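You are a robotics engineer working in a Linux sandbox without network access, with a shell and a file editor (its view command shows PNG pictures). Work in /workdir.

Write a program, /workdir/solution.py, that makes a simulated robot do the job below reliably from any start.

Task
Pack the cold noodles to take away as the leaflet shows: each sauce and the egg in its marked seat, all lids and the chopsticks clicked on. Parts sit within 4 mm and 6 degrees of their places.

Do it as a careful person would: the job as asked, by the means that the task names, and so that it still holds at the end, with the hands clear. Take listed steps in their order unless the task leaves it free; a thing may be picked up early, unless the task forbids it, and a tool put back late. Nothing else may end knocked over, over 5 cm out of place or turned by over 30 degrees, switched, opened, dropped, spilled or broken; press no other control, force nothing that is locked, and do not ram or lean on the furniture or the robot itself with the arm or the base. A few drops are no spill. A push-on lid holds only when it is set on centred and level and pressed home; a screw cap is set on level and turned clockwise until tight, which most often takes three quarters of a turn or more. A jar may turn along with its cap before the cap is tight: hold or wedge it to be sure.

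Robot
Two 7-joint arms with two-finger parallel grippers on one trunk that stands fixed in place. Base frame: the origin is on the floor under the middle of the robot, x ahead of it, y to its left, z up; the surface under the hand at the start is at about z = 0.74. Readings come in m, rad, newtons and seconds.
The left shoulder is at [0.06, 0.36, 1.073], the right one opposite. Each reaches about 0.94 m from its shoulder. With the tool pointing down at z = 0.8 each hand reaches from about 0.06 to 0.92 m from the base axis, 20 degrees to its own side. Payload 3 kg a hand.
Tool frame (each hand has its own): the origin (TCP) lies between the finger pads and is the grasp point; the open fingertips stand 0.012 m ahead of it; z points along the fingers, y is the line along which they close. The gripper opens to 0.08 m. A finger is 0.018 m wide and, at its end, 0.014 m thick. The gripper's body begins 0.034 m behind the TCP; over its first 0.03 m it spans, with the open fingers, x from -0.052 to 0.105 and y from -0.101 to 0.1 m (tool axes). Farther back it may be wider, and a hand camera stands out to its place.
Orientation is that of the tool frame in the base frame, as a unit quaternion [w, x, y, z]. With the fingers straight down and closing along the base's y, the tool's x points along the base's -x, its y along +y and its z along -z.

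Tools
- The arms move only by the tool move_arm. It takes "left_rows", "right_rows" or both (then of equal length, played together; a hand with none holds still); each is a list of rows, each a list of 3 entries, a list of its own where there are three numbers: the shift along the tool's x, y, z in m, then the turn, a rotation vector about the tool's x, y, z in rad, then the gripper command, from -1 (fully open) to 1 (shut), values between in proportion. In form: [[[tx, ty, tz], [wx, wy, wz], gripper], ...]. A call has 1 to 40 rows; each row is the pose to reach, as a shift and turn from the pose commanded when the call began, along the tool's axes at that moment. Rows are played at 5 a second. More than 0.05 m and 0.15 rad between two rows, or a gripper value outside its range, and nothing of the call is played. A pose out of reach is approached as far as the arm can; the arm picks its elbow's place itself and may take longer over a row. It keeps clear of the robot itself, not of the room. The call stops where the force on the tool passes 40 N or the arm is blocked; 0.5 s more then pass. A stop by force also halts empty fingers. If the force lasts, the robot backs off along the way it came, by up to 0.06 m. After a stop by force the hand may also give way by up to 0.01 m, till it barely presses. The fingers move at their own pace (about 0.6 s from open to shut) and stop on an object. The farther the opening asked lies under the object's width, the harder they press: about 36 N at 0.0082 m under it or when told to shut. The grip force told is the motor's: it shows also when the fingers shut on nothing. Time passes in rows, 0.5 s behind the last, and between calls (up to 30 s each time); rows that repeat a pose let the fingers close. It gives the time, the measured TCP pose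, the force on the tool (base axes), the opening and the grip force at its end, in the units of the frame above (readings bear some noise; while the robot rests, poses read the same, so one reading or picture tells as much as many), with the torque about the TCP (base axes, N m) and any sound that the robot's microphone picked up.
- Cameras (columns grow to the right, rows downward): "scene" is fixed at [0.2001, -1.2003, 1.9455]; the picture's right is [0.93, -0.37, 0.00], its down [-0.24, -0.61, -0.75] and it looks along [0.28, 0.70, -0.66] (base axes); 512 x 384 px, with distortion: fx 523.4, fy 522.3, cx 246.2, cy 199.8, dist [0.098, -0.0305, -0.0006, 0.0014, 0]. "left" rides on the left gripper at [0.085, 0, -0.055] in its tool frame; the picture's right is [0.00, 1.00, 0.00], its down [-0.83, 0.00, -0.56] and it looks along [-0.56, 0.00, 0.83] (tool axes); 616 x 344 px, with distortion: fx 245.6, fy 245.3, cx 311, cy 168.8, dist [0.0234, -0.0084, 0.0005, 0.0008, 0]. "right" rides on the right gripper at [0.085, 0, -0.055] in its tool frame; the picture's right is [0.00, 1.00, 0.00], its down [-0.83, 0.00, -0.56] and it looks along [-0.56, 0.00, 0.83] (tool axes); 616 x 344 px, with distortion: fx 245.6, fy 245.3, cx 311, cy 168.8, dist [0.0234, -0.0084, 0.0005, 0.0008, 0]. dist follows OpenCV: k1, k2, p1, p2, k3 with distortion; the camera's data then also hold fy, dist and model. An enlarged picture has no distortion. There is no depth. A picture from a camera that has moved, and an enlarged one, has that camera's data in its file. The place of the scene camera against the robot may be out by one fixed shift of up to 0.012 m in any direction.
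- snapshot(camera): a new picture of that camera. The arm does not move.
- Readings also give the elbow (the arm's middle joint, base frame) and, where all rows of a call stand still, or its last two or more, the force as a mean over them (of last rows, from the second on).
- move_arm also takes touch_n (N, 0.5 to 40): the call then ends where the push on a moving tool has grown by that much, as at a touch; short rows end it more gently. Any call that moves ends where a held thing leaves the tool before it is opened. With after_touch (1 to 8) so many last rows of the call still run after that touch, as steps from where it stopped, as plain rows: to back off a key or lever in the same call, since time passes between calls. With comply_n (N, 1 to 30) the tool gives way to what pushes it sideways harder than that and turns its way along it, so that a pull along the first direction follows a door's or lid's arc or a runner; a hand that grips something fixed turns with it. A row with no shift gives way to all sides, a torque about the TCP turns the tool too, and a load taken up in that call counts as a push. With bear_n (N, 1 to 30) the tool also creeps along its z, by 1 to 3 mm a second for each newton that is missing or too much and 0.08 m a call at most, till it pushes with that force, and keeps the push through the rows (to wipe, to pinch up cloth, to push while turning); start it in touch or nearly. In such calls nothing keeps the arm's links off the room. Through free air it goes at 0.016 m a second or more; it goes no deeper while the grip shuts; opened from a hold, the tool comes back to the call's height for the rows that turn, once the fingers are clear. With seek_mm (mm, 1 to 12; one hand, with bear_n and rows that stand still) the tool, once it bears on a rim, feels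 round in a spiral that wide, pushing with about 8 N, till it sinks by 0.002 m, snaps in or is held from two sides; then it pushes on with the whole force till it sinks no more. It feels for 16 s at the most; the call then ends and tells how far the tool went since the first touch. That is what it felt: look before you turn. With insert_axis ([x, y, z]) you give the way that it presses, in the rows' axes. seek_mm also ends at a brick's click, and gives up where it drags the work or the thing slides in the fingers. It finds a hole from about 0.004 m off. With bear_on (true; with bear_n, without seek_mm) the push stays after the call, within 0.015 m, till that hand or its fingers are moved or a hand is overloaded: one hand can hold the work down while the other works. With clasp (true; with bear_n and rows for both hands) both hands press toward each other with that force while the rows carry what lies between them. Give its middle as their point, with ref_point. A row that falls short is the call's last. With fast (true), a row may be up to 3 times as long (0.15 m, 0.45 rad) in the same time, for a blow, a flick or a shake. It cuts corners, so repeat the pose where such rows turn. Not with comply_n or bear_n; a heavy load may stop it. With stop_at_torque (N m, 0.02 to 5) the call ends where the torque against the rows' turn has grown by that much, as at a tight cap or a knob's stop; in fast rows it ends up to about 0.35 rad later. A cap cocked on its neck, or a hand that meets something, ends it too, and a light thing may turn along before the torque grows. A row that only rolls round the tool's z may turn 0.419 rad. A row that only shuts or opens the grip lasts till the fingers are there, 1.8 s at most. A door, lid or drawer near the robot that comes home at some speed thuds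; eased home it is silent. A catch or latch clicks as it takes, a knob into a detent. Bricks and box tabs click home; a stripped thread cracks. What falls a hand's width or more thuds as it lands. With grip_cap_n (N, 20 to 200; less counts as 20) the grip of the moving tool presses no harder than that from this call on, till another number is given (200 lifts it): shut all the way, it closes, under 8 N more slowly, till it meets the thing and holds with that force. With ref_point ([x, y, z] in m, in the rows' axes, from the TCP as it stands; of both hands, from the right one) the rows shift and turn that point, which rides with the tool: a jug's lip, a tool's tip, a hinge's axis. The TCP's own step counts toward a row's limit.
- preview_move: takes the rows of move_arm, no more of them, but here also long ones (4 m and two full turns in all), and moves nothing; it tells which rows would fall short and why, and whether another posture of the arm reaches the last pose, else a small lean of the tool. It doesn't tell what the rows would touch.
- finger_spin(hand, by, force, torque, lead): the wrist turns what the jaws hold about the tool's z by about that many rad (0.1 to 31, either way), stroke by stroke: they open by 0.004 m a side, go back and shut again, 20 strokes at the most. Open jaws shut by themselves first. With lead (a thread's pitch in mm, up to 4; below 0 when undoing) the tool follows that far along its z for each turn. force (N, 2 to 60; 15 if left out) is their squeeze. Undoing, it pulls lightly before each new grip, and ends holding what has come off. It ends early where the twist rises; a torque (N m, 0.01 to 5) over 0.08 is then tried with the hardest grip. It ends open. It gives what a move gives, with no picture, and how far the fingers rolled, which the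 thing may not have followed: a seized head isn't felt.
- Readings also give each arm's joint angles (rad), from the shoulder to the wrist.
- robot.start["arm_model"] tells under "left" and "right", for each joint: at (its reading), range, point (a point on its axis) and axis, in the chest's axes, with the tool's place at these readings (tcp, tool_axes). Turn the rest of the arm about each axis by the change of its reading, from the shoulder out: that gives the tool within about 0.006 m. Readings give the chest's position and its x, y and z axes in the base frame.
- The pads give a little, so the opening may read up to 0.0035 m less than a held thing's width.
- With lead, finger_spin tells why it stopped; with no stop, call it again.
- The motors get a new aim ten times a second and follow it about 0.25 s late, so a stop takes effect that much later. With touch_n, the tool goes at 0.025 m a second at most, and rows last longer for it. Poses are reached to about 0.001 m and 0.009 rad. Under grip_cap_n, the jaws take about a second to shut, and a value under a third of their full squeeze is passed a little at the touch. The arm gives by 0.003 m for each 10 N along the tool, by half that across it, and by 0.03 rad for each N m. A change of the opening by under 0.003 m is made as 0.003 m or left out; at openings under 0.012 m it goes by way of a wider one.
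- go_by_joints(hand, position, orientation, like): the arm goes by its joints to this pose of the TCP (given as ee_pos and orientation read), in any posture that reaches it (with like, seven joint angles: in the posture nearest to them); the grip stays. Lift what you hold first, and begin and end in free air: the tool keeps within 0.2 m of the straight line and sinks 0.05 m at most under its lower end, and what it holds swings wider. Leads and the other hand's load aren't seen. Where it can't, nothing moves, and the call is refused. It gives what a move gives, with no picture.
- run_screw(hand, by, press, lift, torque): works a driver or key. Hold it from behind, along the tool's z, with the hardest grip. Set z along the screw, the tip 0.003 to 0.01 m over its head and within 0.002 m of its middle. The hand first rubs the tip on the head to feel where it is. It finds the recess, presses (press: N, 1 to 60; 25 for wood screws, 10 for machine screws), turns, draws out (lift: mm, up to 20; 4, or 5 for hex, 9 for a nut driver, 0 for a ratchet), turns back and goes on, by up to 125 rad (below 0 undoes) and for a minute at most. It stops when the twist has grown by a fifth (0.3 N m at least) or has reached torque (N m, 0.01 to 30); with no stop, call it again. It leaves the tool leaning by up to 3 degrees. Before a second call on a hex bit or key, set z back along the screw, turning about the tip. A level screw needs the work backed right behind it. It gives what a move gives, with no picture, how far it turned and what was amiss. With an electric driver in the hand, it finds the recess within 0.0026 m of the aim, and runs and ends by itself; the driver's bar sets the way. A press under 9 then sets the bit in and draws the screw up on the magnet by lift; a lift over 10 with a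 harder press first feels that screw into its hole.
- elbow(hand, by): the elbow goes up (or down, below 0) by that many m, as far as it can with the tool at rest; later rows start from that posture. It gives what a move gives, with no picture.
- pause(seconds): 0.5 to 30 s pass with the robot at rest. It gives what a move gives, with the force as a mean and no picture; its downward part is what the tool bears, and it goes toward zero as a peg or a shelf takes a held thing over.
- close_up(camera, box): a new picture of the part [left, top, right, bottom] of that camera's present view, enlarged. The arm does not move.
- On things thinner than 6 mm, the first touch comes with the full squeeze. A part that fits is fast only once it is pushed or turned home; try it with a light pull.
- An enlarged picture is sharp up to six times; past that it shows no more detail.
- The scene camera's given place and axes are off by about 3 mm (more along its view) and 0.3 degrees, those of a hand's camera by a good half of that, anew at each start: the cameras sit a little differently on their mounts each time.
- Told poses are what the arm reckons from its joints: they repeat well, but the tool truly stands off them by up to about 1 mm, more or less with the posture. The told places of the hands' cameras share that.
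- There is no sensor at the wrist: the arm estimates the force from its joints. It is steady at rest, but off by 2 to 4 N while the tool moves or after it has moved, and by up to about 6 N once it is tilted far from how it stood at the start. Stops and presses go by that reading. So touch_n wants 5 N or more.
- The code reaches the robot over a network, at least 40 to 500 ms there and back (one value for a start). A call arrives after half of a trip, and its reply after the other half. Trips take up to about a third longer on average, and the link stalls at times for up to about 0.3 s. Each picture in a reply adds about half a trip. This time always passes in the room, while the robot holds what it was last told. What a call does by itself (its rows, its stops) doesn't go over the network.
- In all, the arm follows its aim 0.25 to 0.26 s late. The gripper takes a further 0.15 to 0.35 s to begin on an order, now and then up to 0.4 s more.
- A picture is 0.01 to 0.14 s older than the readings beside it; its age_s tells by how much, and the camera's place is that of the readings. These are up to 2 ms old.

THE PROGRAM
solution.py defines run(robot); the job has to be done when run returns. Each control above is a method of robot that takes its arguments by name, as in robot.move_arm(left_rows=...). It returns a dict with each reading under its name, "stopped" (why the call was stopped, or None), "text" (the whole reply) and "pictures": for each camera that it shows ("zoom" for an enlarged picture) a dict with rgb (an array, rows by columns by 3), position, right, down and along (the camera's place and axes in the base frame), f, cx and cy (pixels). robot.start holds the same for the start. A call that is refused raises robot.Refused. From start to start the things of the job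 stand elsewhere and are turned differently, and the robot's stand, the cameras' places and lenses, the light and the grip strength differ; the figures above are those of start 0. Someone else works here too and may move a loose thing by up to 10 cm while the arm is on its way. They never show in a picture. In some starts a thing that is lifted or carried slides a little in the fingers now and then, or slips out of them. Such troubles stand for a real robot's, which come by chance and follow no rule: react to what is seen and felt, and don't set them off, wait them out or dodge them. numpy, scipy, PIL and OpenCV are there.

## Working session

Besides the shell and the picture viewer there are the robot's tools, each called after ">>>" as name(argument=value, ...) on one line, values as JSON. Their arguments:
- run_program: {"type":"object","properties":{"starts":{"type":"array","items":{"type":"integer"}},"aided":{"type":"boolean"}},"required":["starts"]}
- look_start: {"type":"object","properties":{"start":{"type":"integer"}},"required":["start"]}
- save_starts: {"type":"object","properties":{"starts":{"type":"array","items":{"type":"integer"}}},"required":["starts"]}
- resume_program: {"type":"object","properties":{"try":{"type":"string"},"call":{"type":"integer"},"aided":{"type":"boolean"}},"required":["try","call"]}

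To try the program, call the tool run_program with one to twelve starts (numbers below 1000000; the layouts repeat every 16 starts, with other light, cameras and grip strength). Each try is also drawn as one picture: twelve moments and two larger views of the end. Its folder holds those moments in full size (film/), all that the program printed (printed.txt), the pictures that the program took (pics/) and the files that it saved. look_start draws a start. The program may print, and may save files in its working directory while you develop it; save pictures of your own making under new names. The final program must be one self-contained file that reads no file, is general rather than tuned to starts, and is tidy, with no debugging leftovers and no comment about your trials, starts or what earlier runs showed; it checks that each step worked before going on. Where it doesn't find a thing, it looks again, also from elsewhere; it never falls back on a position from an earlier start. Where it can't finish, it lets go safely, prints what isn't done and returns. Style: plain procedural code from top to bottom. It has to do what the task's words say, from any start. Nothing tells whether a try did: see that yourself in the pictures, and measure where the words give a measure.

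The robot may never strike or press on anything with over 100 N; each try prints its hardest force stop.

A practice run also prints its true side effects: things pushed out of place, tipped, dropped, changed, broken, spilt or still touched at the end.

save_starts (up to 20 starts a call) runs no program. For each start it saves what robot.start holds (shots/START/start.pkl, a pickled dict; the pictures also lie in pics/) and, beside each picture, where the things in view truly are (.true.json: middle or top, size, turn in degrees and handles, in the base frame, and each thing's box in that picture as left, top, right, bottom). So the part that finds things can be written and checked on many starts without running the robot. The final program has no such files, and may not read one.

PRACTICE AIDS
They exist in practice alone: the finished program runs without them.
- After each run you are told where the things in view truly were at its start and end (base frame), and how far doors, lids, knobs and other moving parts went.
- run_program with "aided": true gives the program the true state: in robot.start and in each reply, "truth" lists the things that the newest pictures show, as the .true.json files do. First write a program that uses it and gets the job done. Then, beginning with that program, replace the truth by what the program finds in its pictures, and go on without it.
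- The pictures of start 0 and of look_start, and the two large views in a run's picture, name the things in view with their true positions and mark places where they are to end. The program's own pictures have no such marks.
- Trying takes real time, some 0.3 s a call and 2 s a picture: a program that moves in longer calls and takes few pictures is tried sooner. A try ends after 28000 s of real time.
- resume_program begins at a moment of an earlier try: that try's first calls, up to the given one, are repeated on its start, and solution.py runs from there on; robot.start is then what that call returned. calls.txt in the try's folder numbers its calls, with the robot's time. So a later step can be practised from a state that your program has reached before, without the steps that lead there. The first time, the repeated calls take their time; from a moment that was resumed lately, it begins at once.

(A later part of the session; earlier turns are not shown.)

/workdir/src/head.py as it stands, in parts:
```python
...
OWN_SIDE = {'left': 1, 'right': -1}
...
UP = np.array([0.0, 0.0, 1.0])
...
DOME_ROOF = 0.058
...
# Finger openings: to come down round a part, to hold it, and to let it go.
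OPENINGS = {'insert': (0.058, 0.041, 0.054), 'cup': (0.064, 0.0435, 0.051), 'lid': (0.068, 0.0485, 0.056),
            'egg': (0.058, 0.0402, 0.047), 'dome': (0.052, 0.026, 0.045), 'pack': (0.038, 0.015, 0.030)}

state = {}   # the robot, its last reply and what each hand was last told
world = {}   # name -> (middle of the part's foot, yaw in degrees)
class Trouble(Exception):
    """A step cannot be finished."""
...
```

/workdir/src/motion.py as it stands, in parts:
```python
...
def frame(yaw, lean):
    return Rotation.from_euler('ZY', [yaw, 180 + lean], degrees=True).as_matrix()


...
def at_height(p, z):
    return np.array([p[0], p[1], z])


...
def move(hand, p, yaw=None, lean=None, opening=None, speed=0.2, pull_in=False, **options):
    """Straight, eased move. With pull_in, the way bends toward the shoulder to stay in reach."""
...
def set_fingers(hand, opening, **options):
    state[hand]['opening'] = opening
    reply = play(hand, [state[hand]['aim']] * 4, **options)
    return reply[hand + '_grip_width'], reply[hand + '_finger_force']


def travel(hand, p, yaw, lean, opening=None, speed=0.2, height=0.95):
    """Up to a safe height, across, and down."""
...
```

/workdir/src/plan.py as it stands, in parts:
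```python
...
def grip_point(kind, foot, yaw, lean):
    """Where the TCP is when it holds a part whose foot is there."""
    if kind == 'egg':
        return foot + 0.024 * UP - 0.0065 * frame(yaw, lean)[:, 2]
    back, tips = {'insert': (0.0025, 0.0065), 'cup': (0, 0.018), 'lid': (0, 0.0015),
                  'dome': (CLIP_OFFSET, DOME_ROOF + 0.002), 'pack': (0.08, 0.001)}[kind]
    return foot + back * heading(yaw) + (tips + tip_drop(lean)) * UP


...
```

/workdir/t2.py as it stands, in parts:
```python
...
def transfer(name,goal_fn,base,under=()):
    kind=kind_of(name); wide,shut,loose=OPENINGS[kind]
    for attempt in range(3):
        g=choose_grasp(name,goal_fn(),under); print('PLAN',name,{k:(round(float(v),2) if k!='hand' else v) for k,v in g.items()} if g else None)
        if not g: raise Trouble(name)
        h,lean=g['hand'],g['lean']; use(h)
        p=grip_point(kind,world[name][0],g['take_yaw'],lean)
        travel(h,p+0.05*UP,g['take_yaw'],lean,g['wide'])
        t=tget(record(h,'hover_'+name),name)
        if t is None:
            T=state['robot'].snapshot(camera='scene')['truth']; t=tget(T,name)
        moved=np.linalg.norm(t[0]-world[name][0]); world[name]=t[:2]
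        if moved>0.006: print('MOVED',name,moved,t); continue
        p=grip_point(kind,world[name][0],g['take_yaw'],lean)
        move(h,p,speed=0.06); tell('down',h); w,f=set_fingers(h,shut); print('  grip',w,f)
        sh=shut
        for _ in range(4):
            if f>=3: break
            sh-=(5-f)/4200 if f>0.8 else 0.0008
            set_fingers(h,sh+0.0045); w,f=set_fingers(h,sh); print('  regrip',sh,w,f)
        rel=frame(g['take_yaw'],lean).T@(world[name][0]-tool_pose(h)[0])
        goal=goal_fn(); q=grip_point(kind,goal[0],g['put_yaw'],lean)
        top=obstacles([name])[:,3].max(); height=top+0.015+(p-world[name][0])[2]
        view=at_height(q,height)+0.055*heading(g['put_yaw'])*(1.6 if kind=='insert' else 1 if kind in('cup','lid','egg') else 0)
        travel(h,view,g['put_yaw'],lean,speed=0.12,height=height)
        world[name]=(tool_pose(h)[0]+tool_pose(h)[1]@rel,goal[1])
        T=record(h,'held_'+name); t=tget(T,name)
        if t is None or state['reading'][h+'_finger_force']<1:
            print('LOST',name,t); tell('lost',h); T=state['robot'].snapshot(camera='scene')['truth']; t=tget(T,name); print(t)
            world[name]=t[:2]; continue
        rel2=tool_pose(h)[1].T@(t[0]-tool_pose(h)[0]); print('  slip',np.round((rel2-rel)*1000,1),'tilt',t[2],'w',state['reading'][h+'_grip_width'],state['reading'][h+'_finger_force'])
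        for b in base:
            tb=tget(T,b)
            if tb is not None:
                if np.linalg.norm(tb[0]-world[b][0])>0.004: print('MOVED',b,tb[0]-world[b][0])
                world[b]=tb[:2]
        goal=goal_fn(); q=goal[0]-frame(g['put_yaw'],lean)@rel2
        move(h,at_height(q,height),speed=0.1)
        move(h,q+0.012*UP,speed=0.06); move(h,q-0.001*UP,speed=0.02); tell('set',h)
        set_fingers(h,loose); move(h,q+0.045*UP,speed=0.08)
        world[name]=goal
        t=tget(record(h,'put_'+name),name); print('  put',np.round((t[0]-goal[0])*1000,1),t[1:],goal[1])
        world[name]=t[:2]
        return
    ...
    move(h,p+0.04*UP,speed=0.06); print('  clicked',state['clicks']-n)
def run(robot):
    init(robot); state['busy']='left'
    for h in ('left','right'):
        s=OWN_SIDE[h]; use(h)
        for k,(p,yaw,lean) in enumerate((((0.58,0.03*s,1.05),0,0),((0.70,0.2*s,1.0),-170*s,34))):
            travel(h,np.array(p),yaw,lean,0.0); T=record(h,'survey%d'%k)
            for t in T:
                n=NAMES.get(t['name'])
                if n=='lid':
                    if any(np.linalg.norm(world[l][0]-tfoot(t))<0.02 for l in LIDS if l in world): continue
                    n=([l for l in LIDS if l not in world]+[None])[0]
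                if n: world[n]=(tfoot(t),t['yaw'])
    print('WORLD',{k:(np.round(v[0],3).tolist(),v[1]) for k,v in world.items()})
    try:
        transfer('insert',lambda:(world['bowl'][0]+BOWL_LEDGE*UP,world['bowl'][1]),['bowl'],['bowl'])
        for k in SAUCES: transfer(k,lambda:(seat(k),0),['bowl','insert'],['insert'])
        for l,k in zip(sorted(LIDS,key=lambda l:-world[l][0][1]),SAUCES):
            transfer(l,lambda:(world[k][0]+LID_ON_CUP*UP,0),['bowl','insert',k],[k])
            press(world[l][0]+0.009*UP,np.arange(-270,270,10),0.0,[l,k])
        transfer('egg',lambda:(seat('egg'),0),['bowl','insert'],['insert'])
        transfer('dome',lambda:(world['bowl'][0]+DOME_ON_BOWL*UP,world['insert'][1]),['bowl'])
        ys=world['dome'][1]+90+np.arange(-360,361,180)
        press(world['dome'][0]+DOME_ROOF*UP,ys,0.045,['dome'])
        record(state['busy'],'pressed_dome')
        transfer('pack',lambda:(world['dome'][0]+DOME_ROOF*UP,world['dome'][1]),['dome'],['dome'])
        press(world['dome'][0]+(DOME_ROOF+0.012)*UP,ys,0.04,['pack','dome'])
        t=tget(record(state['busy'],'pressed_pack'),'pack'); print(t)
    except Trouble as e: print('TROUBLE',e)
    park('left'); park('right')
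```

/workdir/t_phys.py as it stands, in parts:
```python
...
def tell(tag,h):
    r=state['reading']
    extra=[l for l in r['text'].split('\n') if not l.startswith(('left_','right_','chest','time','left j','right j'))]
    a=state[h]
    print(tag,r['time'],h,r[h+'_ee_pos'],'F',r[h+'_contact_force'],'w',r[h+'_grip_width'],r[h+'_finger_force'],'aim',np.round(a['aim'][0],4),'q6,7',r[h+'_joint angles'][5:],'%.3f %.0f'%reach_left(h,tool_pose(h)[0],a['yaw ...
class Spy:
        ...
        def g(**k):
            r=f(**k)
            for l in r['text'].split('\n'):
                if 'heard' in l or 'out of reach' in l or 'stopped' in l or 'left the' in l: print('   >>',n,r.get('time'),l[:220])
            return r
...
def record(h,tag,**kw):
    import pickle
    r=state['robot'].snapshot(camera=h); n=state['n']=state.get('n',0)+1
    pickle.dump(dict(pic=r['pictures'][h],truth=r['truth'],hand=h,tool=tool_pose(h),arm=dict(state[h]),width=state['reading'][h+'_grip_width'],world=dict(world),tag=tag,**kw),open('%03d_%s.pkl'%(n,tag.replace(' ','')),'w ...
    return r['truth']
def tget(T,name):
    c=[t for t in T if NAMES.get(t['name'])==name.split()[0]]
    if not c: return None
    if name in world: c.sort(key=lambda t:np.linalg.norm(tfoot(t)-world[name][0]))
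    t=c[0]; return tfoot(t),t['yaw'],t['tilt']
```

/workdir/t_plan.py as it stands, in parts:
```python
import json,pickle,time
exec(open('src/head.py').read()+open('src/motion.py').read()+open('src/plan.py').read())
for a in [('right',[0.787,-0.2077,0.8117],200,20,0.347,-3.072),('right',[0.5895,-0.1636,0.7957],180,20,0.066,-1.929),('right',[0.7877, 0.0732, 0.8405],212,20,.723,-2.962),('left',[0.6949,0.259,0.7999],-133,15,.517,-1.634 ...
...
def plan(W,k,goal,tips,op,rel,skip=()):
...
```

```bash
cd /workdir && python3 - <<'E'
s=open('src/head.py').read()
a=s.index("OPENINGS = "); b=s.index("state = {}")
s=s[:a]+"""OPENINGS = {'insert': (0.058, 0.038, 0.054), 'cup': (0.064, 0.040, 0.052), 'lid': (0.068, 0.046, 0.057),
            'egg': (0.058, 0.0388, 0.048), 'dome': (0.052, 0.023, 0.045), 'pack': (0.038, 0.012, 0.030)}

"""+s[b:]
open('src/head.py','w').write(s)
s=open('src/plan.py').read()
s=s.replace("""        return foot + 0.024 * UP - 0.0065 * frame(yaw, lean)[:, 2]
""","""        return foot + 0.023 * UP - 0.005 * frame(yaw, lean)[:, 2]
""").replace("'cup': (0, 0.018)","'cup': (0, 0.015)").replace("'pack': (0.08, 0.001)","'pack': (0.032, 0.0015)")
open('src/plan.py','w').write(s)
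s=open('t2.py').read()
s=s.replace("""        p=grip_point(kind,world[name][0],g['take_yaw'],lean)
        move(h,p,speed=0.06)""","""        p=grip_point(kind,world[name][0],g['take_yaw'],lean)
        move(h,p+0.035*UP,speed=0.06)
        t=tget(record(h,'near_'+name),name)
        if t is None: continue
        moved=np.linalg.norm(t[0]-world[name][0]); world[name]=t[:2]
        if moved>0.002: print('MOVED2',name,moved,t); continue
        move(h,p,speed=0.06)""")
s=s.replace("for attempt in range(3)","for attempt in range(5)")
s=s.replace("set_fingers(h,sh+0.0045)","set_fingers(h,loose)")
s=s.replace("        travel(h,view,g['put_yaw']","        if not move(h,at_height(p,height),speed=0.12,pull_in=True)['stopped']: travel(h,view,g['put_yaw']")
s=s.replace("print('LOST',name,t); tell('lost',h); T=","print('LOST',name,t); tell('lost',h); travel(h,np.array([0.58,0.03*OWN_SIDE[h],1.05]),0,0,0.0); record(h,'lost_'+name); T=")
s=s.replace("            world[name]=t[:2]; continue\n        rel2","            if t is None or t[2]>30: raise Trouble('fallen '+name)\n            world[name]=t[:2]; continue\n        rel2")
s=s.replace("transfer('pack',lambda:(world['dome'][0]+DOME_ROOF*UP","transfer('pack',lambda:(world['dome'][0]+(DOME_ROOF+0.009)*UP")
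s=s.replace("def run(robot):\n","def run(robot):\n    import sys\n    out=sys.stdout; sys.stdout=open('log.txt','w')\n    try: job(robot)\n    finally: sys.stdout.close(); sys.stdout=out\ndef job(robot):\n")
open('t2.py','w').write(s)
E
cat src/head.py src/motion.py src/plan.py t_phys.py t2.py > solution.py; python3 -c "import solution"
```

```text
(no output)
```

>>> run_program(starts=[6,7,9,10,11,13,14,15,16,19], aided=true)

```text
start 6: the program ran to its end; ended at 349 s after 218 calls; force stops 0; side effects: none; picture: runs/022_start6/film.png
truly, at the start (base frame, m): takeaway bowl middle [0.732, 0.04, 0.771], turned -91.0 degrees; sauce insert middle [0.644, 0.275, 0.748], turned -81.0 degrees; chilli oil cup middle [0.719, -0.167, 0.755], turned -114.0 degrees; vinegar cup middle [0.816, -0.282, 0.755], turned -80.0 degrees; sesame paste cup middle [0.73, -0.084, 0.755], turned -100.0 degrees; tea egg middle [0.863, -0.125, 0.771], turned -86.0 degrees; cup lid middle [0.578, -0.083, 0.744], turned -100.0 degrees; cup lid middle [0.587, -0.177, 0.744], turned -78.0 degrees; cup lid middle [0.647, -0.307, 0.744], turned -83.0 degrees; dome lid middle [0.829, 0.271, 0.775], turned -85.0 degrees; chopstick pack middle [0.603, 0.065, 0.757], turned -90.0 degrees; chopstick rest middle [0.603, 0.06, 0.746], turned -90.0 degrees
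truly, at the end (base frame, m): takeaway bowl middle [0.733, 0.04, 0.771], turned -91.0 degrees; sauce insert middle [0.734, 0.04, 0.8], turned -91.0 degrees; chilli oil cup middle [0.764, 0.068, 0.811], turned -75.0 degrees; vinegar cup middle [0.763, 0.011, 0.811], turned -89.0 degrees; sesame paste cup middle [0.704, 0.071, 0.811], turned 139.0 degrees; tea egg middle [0.705, 0.011, 0.823], turned -58.0 degrees; cup lid middle [0.763, 0.068, 0.826], turned -100.0 degrees; cup lid middle [0.763, 0.01, 0.826], turned -58.0 degrees; cup lid middle [0.703, 0.071, 0.826], turned -27.0 degrees; dome lid middle [0.732, 0.04, 0.832], turned -91.0 degrees; chopstick pack middle [0.603, 0.065, 0.757], turned -90.0 degrees

start 7: the program ran to its end; ended at 404 s after 249 calls; force stops 1, the hardest at 40 N; side effects: none; picture: runs/022_start7/film.png
truly, at the start (base frame, m): takeaway bowl middle [0.786, 0.043, 0.771], turned -90.0 degrees; sauce insert middle [0.637, 0.284, 0.748], turned -93.0 degrees; chilli oil cup middle [0.774, -0.163, 0.755], turned -59.0 degrees; vinegar cup middle [0.819, -0.299, 0.755], turned -60.0 degrees; sesame paste cup middle [0.719, -0.086, 0.755], turned -95.0 degrees; tea egg middle [0.863, -0.132, 0.771], turned -70.0 degrees; cup lid middle [0.584, -0.088, 0.744], turned -86.0 degrees; cup lid middle [0.575, -0.17, 0.744], turned -93.0 degrees; cup lid middle [0.683, -0.251, 0.744], turned -76.0 degrees; dome lid middle [0.826, 0.248, 0.775], turned -93.0 degrees; chopstick pack middle [0.597, 0.056, 0.757], turned -81.0 degrees; chopstick rest middle [0.598, 0.051, 0.746], turned -81.0 degrees
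truly, at the end (base frame, m): takeaway bowl middle [0.787, 0.043, 0.771], turned -89.0 degrees; sauce insert middle [0.789, 0.043, 0.8], turned -90.0 degrees; chilli oil cup middle [0.818, 0.072, 0.811], turned -3.0 degrees; vinegar cup middle [0.818, 0.012, 0.811], turned 55.0 degrees; sesame paste cup middle [0.759, 0.072, 0.811], turned -123.0 degrees; tea egg middle [0.759, 0.011, 0.823], turned -134.0 degrees; cup lid middle [0.818, 0.072, 0.824], turned -82.0 degrees; cup lid middle [0.819, 0.012, 0.826], turned 151.0 degrees; cup lid middle [0.759, 0.072, 0.826], turned -32.0 degrees; dome lid middle [0.787, 0.043, 0.831], turned -90.0 degrees; chopstick pack middle [0.788, 0.04, 0.859], turned -90.0 degrees

start 9: the program ran to its end; ended at 475 s after 243 calls; force stops 0; side effects: none; picture: runs/022_start9/film.png
truly, at the start (base frame, m): takeaway bowl middle [0.775, 0.078, 0.771], turned -85.0 degrees; sauce insert middle [0.641, 0.285, 0.748], turned -77.0 degrees; chilli oil cup middle [0.775, -0.178, 0.755], turned -103.0 degrees; vinegar cup middle [0.76, -0.256, 0.755], turned -77.0 degrees; sesame paste cup middle [0.694, -0.076, 0.755], turned -102.0 degrees; tea egg middle [0.801, -0.087, 0.771], turned -104.0 degrees; cup lid middle [0.607, -0.088, 0.744], turned -70.0 degrees; cup lid middle [0.599, -0.165, 0.744], turned -84.0 degrees; cup lid middle [0.68, -0.321, 0.744], turned -77.0 degrees; dome lid middle [0.841, 0.3, 0.775], turned -87.0 degrees; chopstick pack middle [0.605, 0.066, 0.757], turned -99.0 degrees; chopstick rest middle [0.604, 0.061, 0.746], turned -99.0 degrees; egg stand middle [0.801, -0.087, 0.747], turned -104.0 degrees
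truly, at the end (base frame, m): takeaway bowl middle [0.777, 0.078, 0.771], turned -84.0 degrees; sauce insert middle [0.779, 0.078, 0.8], turned -85.0 degrees; chilli oil cup middle [0.805, 0.109, 0.811], turned -3.0 degrees; vinegar cup middle [0.811, 0.052, 0.811], turned 52.0 degrees; sesame paste cup middle [0.746, 0.103, 0.811], turned -129.0 degrees; tea egg middle [0.751, 0.046, 0.823], turned -12.0 degrees; cup lid middle [0.805, 0.109, 0.824], turned -82.0 degrees; cup lid middle [0.811, 0.052, 0.826], turned 151.0 degrees; cup lid middle [0.746, 0.103, 0.826], turned -20.0 degrees; dome lid middle [0.777, 0.078, 0.832], turned -85.0 degrees; chopstick pack middle [0.777, 0.078, 0.86], turned -85.0 degrees

start 10: the program ran to its end; ended at 370 s after 218 calls; force stops 0; side effects: none; picture: runs/022_start10/film.png
truly, at the start (base frame, m): takeaway bowl middle [0.778, 0.06, 0.771], turned -89.0 degrees; sauce insert middle [0.666, 0.293, 0.748], turned -105.0 degrees; chilli oil cup middle [0.701, -0.154, 0.755], turned -93.0 degrees; vinegar cup middle [0.722, -0.237, 0.755], turned -103.0 degrees; sesame paste cup middle [0.756, -0.059, 0.755], turned -90.0 degrees; tea egg middle [0.8, -0.143, 0.771], turned -63.0 degrees; cup lid middle [0.628, -0.097, 0.744], turned -86.0 degrees; cup lid middle [0.597, -0.184, 0.744], turned -95.0 degrees; cup lid middle [0.595, -0.291, 0.744], turned -115.0 degrees; dome lid middle [0.871, 0.297, 0.775], turned -75.0 degrees; chopstick pack middle [0.63, 0.06, 0.757], turned -102.0 degrees; chopstick rest middle [0.629, 0.055, 0.746], turned -102.0 degrees; egg stand middle [0.8, -0.143, 0.747], turned -63.0 degrees
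truly, at the end (base frame, m): takeaway bowl middle [0.779, 0.059, 0.771], turned -89.0 degrees; sauce insert middle [0.78, 0.06, 0.8], turned -89.0 degrees; chilli oil cup middle [0.809, 0.09, 0.811], turned -53.0 degrees; vinegar cup middle [0.81, 0.03, 0.811], turned 64.0 degrees; sesame paste cup middle [0.75, 0.088, 0.811], turned -178.0 degrees; tea egg middle [0.751, 0.029, 0.823], turned 26.0 degrees; cup lid middle [0.81, 0.09, 0.826], turned -99.0 degrees; cup lid middle [0.81, 0.03, 0.826], turned 144.0 degrees; cup lid middle [0.75, 0.088, 0.826], turned -55.0 degrees; dome lid middle [0.779, 0.059, 0.832], turned -89.0 degrees; chopstick pack middle [0.63, 0.06, 0.757], turned -102.0 degrees; egg stand middle [0.8, -0.143, 0.747], turned -63.0 degrees; chopstick rest middle [0.629, 0.055, 0.746], turned -102.0 degrees; leaflet middle [1.053, -0.045, 0.873], turned -94.0 degrees

start 11: the program ran to its end; ended at 358 s after 215 calls; force stops 0; side effects: none; picture: runs/022_start11/film.png
truly, at the start (base frame, m): takeaway bowl middle [0.759, 0.061, 0.771], turned -79.0 degrees; sauce insert middle [0.629, 0.256, 0.748], turned -90.0 degrees; chilli oil cup middle [0.696, -0.168, 0.755], turned -72.0 degrees; vinegar cup middle [0.824, -0.274, 0.755], turned -53.0 degrees; sesame paste cup middle [0.698, -0.08, 0.755], turned -95.0 degrees; tea egg middle [0.798, -0.101, 0.771], turned -106.0 degrees; cup lid middle [0.59, -0.094, 0.744], turned -102.0 degrees; cup lid middle [0.578, -0.176, 0.744], turned -91.0 degrees; cup lid middle [0.609, -0.277, 0.744], turned -76.0 degrees; dome lid middle [0.83, 0.287, 0.775], turned -85.0 degrees; chopstick pack middle [0.597, 0.066, 0.757], turned -84.0 degrees; chopstick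 rest middle [0.597, 0.061, 0.746], turned -84.0 degrees; egg stand middle [0.798, -0.101, 0.747], turned -106.0 degrees
truly, at the end (base frame, m): takeaway bowl middle [0.76, 0.06, 0.771], turned -79.0 degrees; sauce insert middle [0.762, 0.059, 0.8], turned -79.0 degrees; chilli oil cup middle [0.784, 0.093, 0.811], turned -8.0 degrees; vinegar cup middle [0.796, 0.035, 0.811], turned 67.0 degrees; sesame paste cup middle [0.727, 0.081, 0.811], turned -124.0 degrees; tea egg middle [0.738, 0.024, 0.823], turned -98.0 degrees; cup lid middle [0.784, 0.093, 0.826], turned -88.0 degrees; cup lid middle [0.796, 0.035, 0.826], turned 121.0 degrees; cup lid middle [0.727, 0.081, 0.824], turned -8.0 degrees; dome lid middle [0.76, 0.06, 0.832], turned -79.0 degrees; chopstick pack middle [0.597, 0.066, 0.757], turned -84.0 degrees

start 13: the program ran to its end; ended at 352 s after 218 calls; force stops 0; side effects: none; picture: runs/022_start13/film.png
truly, at the start (base frame, m): takeaway bowl middle [0.787, 0.034, 0.771], turned -89.0 degrees; sauce insert middle [0.639, 0.255, 0.748], turned -99.0 degrees; chilli oil cup middle [0.725, -0.177, 0.755], turned -98.0 degrees; vinegar cup middle [0.706, -0.269, 0.755], turned -72.0 degrees; sesame paste cup middle [0.717, -0.104, 0.755], turned -80.0 degrees; tea egg middle [0.811, -0.109, 0.771], turned -124.0 degrees; cup lid middle [0.617, -0.097, 0.744], turned -88.0 degrees; cup lid middle [0.623, -0.183, 0.744], turned -96.0 degrees; cup lid middle [0.621, -0.285, 0.744], turned -68.0 degrees; dome lid middle [0.827, 0.229, 0.775], turned -88.0 degrees; chopstick pack middle [0.617, 0.046, 0.757], turned -121.0 degrees; chopstick rest middle [0.614, 0.041, 0.746], turned -121.0 degrees
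truly, at the end (base frame, m): takeaway bowl middle [0.788, 0.033, 0.771], turned -89.0 degrees; sauce insert middle [0.79, 0.032, 0.8], turned -89.0 degrees; chilli oil cup middle [0.818, 0.061, 0.811], turned -30.0 degrees; vinegar cup middle [0.819, 0.002, 0.811], turned 48.0 degrees; sesame paste cup middle [0.758, 0.061, 0.811], turned -101.0 degrees; tea egg middle [0.76, 0.002, 0.823], turned -123.0 degrees; cup lid middle [0.818, 0.061, 0.826], turned -112.0 degrees; cup lid middle [0.82, 0.002, 0.826], turned 32.0 degrees; cup lid middle [0.758, 0.061, 0.824], turned -8.0 degrees; dome lid middle [0.788, 0.033, 0.832], turned -89.0 degrees; chopstick pack middle [0.617, 0.046, 0.757], turned -121.0 degrees

start 14: the program ran to its end; ended at 361 s after 224 calls; force stops 0; side effects: none; picture: runs/022_start14/film.png
truly, at the start (base frame, m): takeaway bowl middle [0.742, 0.052, 0.771], turned -76.0 degrees; sauce insert middle [0.659, 0.252, 0.748], turned -94.0 degrees; chilli oil cup middle [0.7, -0.179, 0.755], turned -90.0 degrees; vinegar cup middle [0.846, -0.251, 0.755], turned -99.0 degrees; sesame paste cup middle [0.688, -0.103, 0.755], turned -81.0 degrees; tea egg middle [0.804, -0.098, 0.771], turned -62.0 degrees; cup lid middle [0.603, -0.094, 0.744], turned -91.0 degrees; cup lid middle [0.623, -0.181, 0.744], turned -83.0 degrees; cup lid middle [0.637, -0.275, 0.744], turned -106.0 degrees; dome lid middle [0.839, 0.275, 0.775], turned -84.0 degrees; chopstick pack middle [0.596, 0.052, 0.757], turned -85.0 degrees; chopstick rest middle [0.596, 0.047, 0.746], turned -85.0 degrees
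truly, at the end (base frame, m): takeaway bowl middle [0.744, 0.051, 0.771], turned -76.0 degrees; sauce insert middle [0.746, 0.051, 0.8], turned -76.0 degrees; chilli oil cup middle [0.768, 0.087, 0.811], turned -41.0 degrees; vinegar cup middle [0.782, 0.03, 0.811], turned 33.0 degrees; sesame paste cup middle [0.711, 0.072, 0.811], turned -101.0 degrees; tea egg middle [0.726, 0.015, 0.823], turned -150.0 degrees; cup lid middle [0.768, 0.087, 0.826], turned -95.0 degrees; cup lid middle [0.782, 0.029, 0.826], turned 153.0 degrees; cup lid middle [0.711, 0.072, 0.826], turned -39.0 degrees; dome lid middle [0.744, 0.051, 0.832], turned -76.0 degrees; chopstick pack middle [0.596, 0.052, 0.757], turned -85.0 degrees

start 15: the program ran to its end; ended at 336 s after 217 calls; force stops 0; side effects: none; picture: runs/022_start15/film.png
truly, at the start (base frame, m): takeaway bowl middle [0.774, 0.056, 0.771], turned -93.0 degrees; sauce insert middle [0.626, 0.255, 0.748], turned -95.0 degrees; chilli oil cup middle [0.709, -0.19, 0.755], turned -81.0 degrees; vinegar cup middle [0.799, -0.257, 0.755], turned -83.0 degrees; sesame paste cup middle [0.733, -0.089, 0.755], turned -108.0 degrees; tea egg middle [0.819, -0.147, 0.771], turned -56.0 degrees; cup lid middle [0.641, -0.086, 0.744], turned -88.0 degrees; cup lid middle [0.624, -0.166, 0.744], turned -96.0 degrees; cup lid middle [0.701, -0.269, 0.744], turned -88.0 degrees; dome lid middle [0.827, 0.279, 0.775], turned -89.0 degrees; chopstick pack middle [0.636, 0.055, 0.757], turned -100.0 degrees; chopstick rest middle [0.635, 0.05, 0.746], turned -100.0 degrees; egg stand middle [0.819, -0.147, 0.747], turned -56.0 degrees
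truly, at the end (base frame, m): takeaway bowl middle [0.776, 0.055, 0.771], turned -94.0 degrees; sauce insert middle [0.777, 0.055, 0.8], turned -93.0 degrees; chilli oil cup middle [0.808, 0.082, 0.811], turned -7.0 degrees; vinegar cup middle [0.804, 0.024, 0.811], turned 57.0 degrees; sesame paste cup middle [0.749, 0.086, 0.811], turned -72.0 degrees; tea egg middle [0.745, 0.027, 0.823], turned 15.0 degrees; cup lid middle [0.808, 0.082, 0.824], turned -127.0 degrees; cup lid middle [0.804, 0.024, 0.824], turned 140.0 degrees; cup lid middle [0.749, 0.086, 0.824], turned -44.0 degrees; dome lid middle [0.776, 0.055, 0.831], turned -93.0 degrees; chopstick pack middle [0.636, 0.055, 0.757], turned -100.0 degrees

start 16: the program ran to its end; ended at 532 s after 267 calls; force stops 2, the hardest at 44 N; side effects: none; picture: runs/022_start16/film.png
truly, at the start (base frame, m): takeaway bowl middle [0.752, 0.051, 0.771], turned -103.0 degrees; sauce insert middle [0.695, 0.259, 0.748], turned -88.0 degrees; chilli oil cup middle [0.787, -0.208, 0.755], turned -102.0 degrees; vinegar cup middle [0.694, -0.293, 0.755], turned -62.0 degrees; sesame paste cup middle [0.729, -0.102, 0.755], turned -100.0 degrees; tea egg middle [0.804, -0.086, 0.771], turned -90.0 degrees; cup lid middle [0.595, -0.081, 0.744], turned -89.0 degrees; cup lid middle [0.59, -0.163, 0.744], turned -81.0 degrees; cup lid middle [0.611, -0.277, 0.744], turned -118.0 degrees; dome lid middle [0.872, 0.302, 0.775], turned -85.0 degrees; chopstick pack middle [0.593, 0.057, 0.757], turned -105.0 degrees; chopstick rest middle [0.592, 0.052, 0.746], turned -105.0 degrees
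truly, at the end (base frame, m): takeaway bowl middle [0.758, 0.057, 0.771], turned -116.0 degrees; sauce insert middle [0.757, 0.056, 0.8], turned -164.0 degrees; chilli oil cup middle [0.792, 0.036, 0.812], turned -112.0 degrees; vinegar cup middle [0.74, 0.108, 0.825], turned 20.0 degrees; sesame paste cup middle [0.781, 0.091, 0.816], turned 143.0 degrees; tea egg middle [0.718, 0.07, 0.824], turned -42.0 degrees; cup lid middle [0.792, 0.036, 0.826], turned 145.0 degrees; cup lid middle [0.737, 0.122, 0.825], turned -167.0 degrees; cup lid middle [0.724, 0.015, 0.862], turned -126.0 degrees; dome lid middle [0.753, 0.062, 0.834], turned -164.0 degrees; chopstick pack middle [0.752, 0.064, 0.862], turned -160.0 degrees

start 19: the program ran to its end; ended at 453 s after 248 calls; force stops 0; side effects: none; picture: runs/022_start19/film.png
truly, at the start (base frame, m): takeaway bowl middle [0.793, 0.04, 0.771], turned -92.0 degrees; sauce insert middle [0.64, 0.279, 0.748], turned -98.0 degrees; chilli oil cup middle [0.827, -0.165, 0.755], turned -112.0 degrees; vinegar cup middle [0.702, -0.254, 0.755], turned -129.0 degrees; sesame paste cup middle [0.753, -0.135, 0.755], turned -82.0 degrees; tea egg middle [0.909, -0.097, 0.771], turned -91.0 degrees; cup lid middle [0.606, -0.084, 0.744], turned -96.0 degrees; cup lid middle [0.635, -0.175, 0.744], turned -80.0 degrees; cup lid middle [0.591, -0.286, 0.744], turned -75.0 degrees; dome lid middle [0.868, 0.246, 0.775], turned -120.0 degrees; chopstick pack middle [0.624, 0.056, 0.757], turned -84.0 degrees; chopstick rest middle [0.625, 0.051, 0.746], turned -84.0 degrees
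truly, at the end (base frame, m): takeaway bowl middle [0.794, 0.04, 0.771], turned -92.0 degrees; sauce insert middle [0.795, 0.04, 0.8], turned -92.0 degrees; chilli oil cup middle [0.825, 0.067, 0.811], turned -169.0 degrees; vinegar cup middle [0.823, 0.008, 0.811], turned 39.0 degrees; sesame paste cup middle [0.767, 0.071, 0.811], turned -17.0 degrees; tea egg middle [0.765, 0.011, 0.823], turned 172.0 degrees; cup lid middle [0.825, 0.067, 0.826], turned -108.0 degrees; cup lid middle [0.823, 0.008, 0.824], turned 40.0 degrees; cup lid middle [0.767, 0.071, 0.824], turned -12.0 degrees; dome lid middle [0.794, 0.04, 0.832], turned -92.0 degrees; chopstick pack middle [0.794, 0.04, 0.86], turned -92.0 degrees
```

```bash
cd /workdir; for s in 6 7 9 10 11 13 14 15 16 19; do echo "== $s"; python3 - $s <<'E'
import re,sys
L=open('runs/022_start%s/log.txt'%sys.argv[1]).read().split('\n')
cur=''
for l in L:
    if l.startswith('PLAN'): cur=l.split('{')[0][5:]
    if l.startswith(('MOVED','LOST','TROUBLE')) or 'stopped' in l or 'regrip' in l or 'None' in l or 'out of reach' in l: print(' ',cur,l[:150])
    m=re.match(r'  slip \[(.*)\] tilt (\d+)',l)
    if m and (max(abs(float(x)) for x in m[1].split())>2.2 or int(m[2])>1): print(' ',cur,l)
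    m=re.match(r'  put \[(.*)\] \((.*), (\d+)\)',l)
    if m and (max(abs(float(x)) for x in m[1].split())>2 or int(m[3])>1): print(' ',cur,l)
    if l.startswith('  grip') and 'egg' in cur: print(' ',cur,l)
print('  snaps',sum('>>' in l and 'snap' in l for l in L))
E
done
```

```text
== 6
  insert  MOVED insert 0.06905070600652828 (array([0.632, 0.343, 0.74 ]), -80.0, 0)
  egg    grip 0.0396 3.6
  pack None PLAN pack None
  pack None TROUBLE pack
  snaps 4
== 7
  insert  MOVED insert 0.057245087125446896 (array([0.663, 0.335, 0.74 ]), -93.0, 0)
  lid 3     >> move_arm 247.3 stopped in row 4 (right hand): the force on the tool passed its limit at 40 N (the readings are from after the stop); the command
  lid 3  down 247.3 right [0.6835, -0.2512, 0.7556] F [1.5, 0.7, 1.9] w 0.0685 0.1 aim [ 0.6835 -0.2512  0.7556] q6,7 [0.4, -1.468] 0.179 135 ['stops so far: 1
  egg    grip 0.04 5.4
  pack    put [ 1. -2. -9.] (-90.0, 0) -90.0
  snaps 4
== 9
  egg    grip 0.0399 5.8
  pack    put [0. 2. 0.] (-85.0, 7) -85.0
  snaps 5
== 10
  egg    grip 0.04 4.9
  dome     >> move_arm 315.7 right hand out of reach, approached as far as the arm can: row 5 (row 5: joint 3, 7 at its end (1 is at the shoulder); short by 0
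  dome    slip [ 0.8 -0.6 -0.3] tilt 2 w 0.0312 29.0
  dome     >> move_arm 348.8 right hand out of reach, approached as far as the arm can: row 2 (row 2: joint 3, 7 at its end (1 is at the shoulder); short by 0
  pack None PLAN pack None
  pack None TROUBLE pack
  pack None    >> move_arm 370.4 right hand out of reach, approached as far as the arm can: row 1 (row 1: joint 3, 7 at its end (1 is at the shoulder); short by 0
  snaps 4
== 11
  vinegar    slip [ 0.1 -0.5 -0.3] tilt 2 w 0.0443 18.1
  lid 1    slip [-1.1  0.2  2.5] tilt 0 w 0.0505 17.0
  egg    grip 0.04 3.6
  pack None PLAN pack None
  pack None TROUBLE pack
  snaps 4
== 13
  egg     >> move_arm 293.7 stopped in row 3 (right hand): the held thing left the tool; the commanded pose is now the measured one
  egg    grip 0.0382 27.2
  pack None PLAN pack None
  pack None TROUBLE pack
  snaps 4
== 14
  chilli  MOVED chilli 0.05189412298131651 (array([ 0.722, -0.226,  0.74 ]), -85.0, 0)
  chilli  MOVED chilli 0.04785394445602161 (array([ 0.743, -0.269,  0.74 ]), -85.0, 0)
  egg    grip 0.0402 4.8
  egg     >> move_arm 298.8 right hand out of reach, approached as far as the arm can: row 17 (row 17: the arm is stretched; short by 0.02 m and 0.035 rad)
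  pack None PLAN pack None
  pack None TROUBLE pack
  snaps 4
== 15
  chilli    slip [ 0.8 -0.8 -0.4] tilt 3 w 0.0442 19.7
  sesame  MOVED sesame 0.05200000000000002 (array([ 0.713, -0.137,  0.74 ]), -95.0, 0)
  sesame  MOVED sesame 0.03289376840679706 (array([ 0.702, -0.168,  0.74 ]), -95.0, 0)
  lid 3    slip [-1.   1.1  2.1] tilt 3 w 0.0505 23.1
  egg    grip 0.04 5.2
  pack None PLAN pack None
  pack None TROUBLE pack
  snaps 4
== 16
  lid 3     >> move_arm 277.3 stopped in row 6 (right hand): the held thing left the tool; the commanded pose is now the measured one
  lid 3  LOST lid 3 (array([ 0.6   , -0.258 ,  0.7395]), -118.0, 0)
  lid 3  lost 277.3 right [0.6103, -0.2771, 0.8555] F [-0.2, -2.1, -0.4] w 0.0458 0.0 aim [ 0.6103 -0.2771  0.8555] q6,7 [0.703, -1.121] 0.260 140 ['stopped in
  lid 3     >> move_arm 307.5 stopped in row 15 (right hand): the held thing left the tool; the commanded pose is now the measured one
  lid 3  LOST lid 3 (array([0.775 , 0.016 , 0.8215]), -69.0, 0)
  lid 3  lost 307.5 right [0.669, 0.0616, 0.8611] F [-0.8, -0.6, -0.1] w 0.0446 0.1 aim [0.669  0.0616 0.8611] q6,7 [1.002, -1.452] 0.098 112 ['stopped in row 
  lid 3  MOVED bowl [-0.005  0.011  0.   ]
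  lid 3  MOVED insert [-0.005  0.013  0.   ]
  lid 3  MOVED sesame [0.002 0.017 0.   ]
  lid 3    put [ 2. 20.  5.] (-121.0, 26) 0
  lid 3     >> move_arm 369.1 stopped in row 3 (left hand): the force on the tool passed its limit at 41 N (the readings are from after the stop); the commande
  lid 3  press -200 0 369.1 left [0.7458, 0.1152, 0.8522] F [-0.6, 0.2, 6.5] w 0.0 0.0 aim [0.7458 0.1152 0.8522] q6,7 [1.075, -2.749] 0.079 34 ['stops so far:
  egg    grip 0.04 6.4
  egg  MOVED bowl [0.006 0.    0.   ]
  egg  MOVED insert [ 0.008 -0.003  0.   ]
  dome     >> move_arm 450.3 stopped in row 3 (left hand): the force on the tool passed its limit at 44 N (the readings are from after the stop); the commande
  dome  set 450.3 left [0.7483, 0.0842, 0.8997] F [-2.3, 0.7, 6.0] w 0.0311 34.0 aim [0.7483 0.0842 0.8997] q6,7 [0.583, 1.944] 0.112 18 ['stops so far: 2, th
  dome    put [-2.  4. 26.] (-162.0, 13) -161.0
  pack    slip [ 0.1  0.7 -0.2] tilt 3 w 0.0179 39.9
  pack  MOVED dome [ 0.001 -0.005 -0.022]
  pack    put [ 0.  1. -2.] (-159.0, 17) -164.0
  snaps 3
== 19
  egg     >> move_arm 338.2 stopped in row 4 (right hand): the held thing left the tool; the commanded pose is now the measured one
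  egg    grip 0.0382 32.2
  snaps 5
```

```bash
cd /workdir && grep -B2 -A3 'passed its' runs/022_start7/log.txt | cut -c1-420; echo; grep -A14 'PLAN dome' runs/022_start10/log.txt | cut -c1-260; echo; grep -A4 'PLAN egg' runs/022_start14/log.txt | cut -c1-230; grep -h '^down' runs/022_start*/log.txt runs/015_start*/printed.txt | python3 -c "
import sys,re,numpy as np
E=[]
for l in sys.stdin:
    m=re.search(r'(left|right) \[(.*?)\] F.*aim \[(.*?)\]',l)
    E.append(np.array(eval(m[2]))-np.array(list(map(float,m[3].split()))))
E=np.array(E)*1000; print(len(E),E.mean(0),E.std(0),E.min(0),E.max(0))"
```

```text
  clicked 0
PLAN lid 3 {'cost': 0.07, 'hand': 'right', 'lean': 20.0, 'take_yaw': 130.0, 'put_yaw': 174.0, 'wide': 0.07}
   >> move_arm 247.3 stopped in row 4 (right hand): the force on the tool passed its limit at 40 N (the readings are from after the stop); the commanded pose is now the measured one
down 247.3 right [0.6835, -0.2512, 0.7556] F [1.5, 0.7, 1.9] w 0.0685 0.1 aim [ 0.6835 -0.2512  0.7556] q6,7 [0.4, -1.468] 0.179 135 ['stops so far: 1, the hardest at 40 N', 'stopped in row 4 (right hand): the force on the tool passed its limit at 40 N (the readings are from after the stop); the commanded pose is now the measured one']
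  grip 0.0512 26.5
  slip [ 1.3  0.5 -1.1] tilt 0 w 0.0512 26.8
set 259.6 right [0.7582, 0.0724, 0.8366] F [0.6, 0.9, 2.7] w 0.0512 26.9 aim [0.7582 0.0732 0.8349] q6,7 [0.798, -2.133] 0.034 86 ['stops so far: 1, the hardest at 40 N']

PLAN dome {'cost': 0.51, 'hand': 'left', 'lean': 20.0, 'take_yaw': -165.0, 'put_yaw': -179.0, 'wide': 0.05}
   >> move_arm 315.7 right hand out of reach, approached as far as the arm can: row 5 (row 5: joint 3, 7 at its end (1 is at the shoulder); short by 0.02 m and 0.017 rad)
down 331.8 left [0.8562, 0.2929, 0.8143] F [0.0, 0.8, 1.9] w 0.0524 0.1 aim [0.8563 0.2931 0.8137] q6,7 [0.562, -2.487] 0.063 65 []
  grip 0.0312 29.5
  slip [ 0.8 -0.6 -0.3] tilt 2 w 0.0312 29.0
set 344.1 left [0.7636, 0.0594, 0.8715] F [-0.3, 0.0, 6.5] w 0.0312 29.9 aim [0.763  0.0591 0.8699] q6,7 [0.588, -2.32] 0.100 72 []
   >> move_arm 345.8 heard: snap
  put [ 0. -1. -0.] (-89.0, 0) -89.0
   >> move_arm 348.8 right hand out of reach, approached as far as the arm can: row 2 (row 2: joint 3, 7 at its end (1 is at the shoulder); short by 0.011 m and 0.017 rad)
press -179.0 5 356.3 left [0.7851, 0.0598, 0.8681] F [-4.8, 1.8, 12.9] w 0.0452 0.4 aim [0.7849 0.0591 0.8616] q6,7 [1.014, -2.55] 0.039 59 []
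press -179.0 5 357.6 left [0.7853, 0.0598, 0.868] F [-7.3, 2.6, 19.4] w 0.0452 0.1 aim [0.7849 0.0591 0.8576] q6,7 [1.016, -2.552] 0.039 59 []
press -179.0 5 358.9 left [0.7854, 0.0597, 0.868] F [-6.9, 2.5, 24.8] w 0.0452 0.0 aim [0.7849 0.0591 0.8536] q6,7 [1.011, -2.55] 0.038 59 []
press -179.0 5 360.2 left [0.7855, 0.0596, 0.8679] F [-9.4, 3.7, 30.8] w 0.0452 0.3 aim [0.7849 0.0591 0.8496] q6,7 [1.011, -2.55] 0.038 59 []
press -179.0 5 361.5 left [0.7859, 0.0594, 0.8679] F [-10.4, 5.7, 35.6] w 0.0452 0.0 aim [0.7849 0.0591 0.8466] q6,7 [1.011, -2.55] 0.038 59 []
  clicked 0

PLAN egg {'cost': 2.45, 'hand': 'right', 'lean': 5.0, 'take_yaw': 146.0, 'put_yaw': 58.0, 'wide': 0.06}
down 290.9 right [0.8037, -0.0977, 0.7725] F [0.8, -1.7, 1.8] w 0.0577 0.0 aim [ 0.8036 -0.0978  0.772 ] q6,7 [0.963, -2.047] 0.022 91 []
  grip 0.0402 4.8
   >> move_arm 298.8 right hand out of reach, approached as far as the arm can: row 17 (row 17: the arm is stretched; short by 0.02 m and 0.035 rad)
  slip [-0.7  0.8 -0.4] tilt 0 w 0.0402 4.9
157 [-0.02292994  0.02165605  0.18025478] [0.50599874 0.47206262 0.65193875] [-1.7 -2.1 -1.8] [1.8 1.1 4.6]
```

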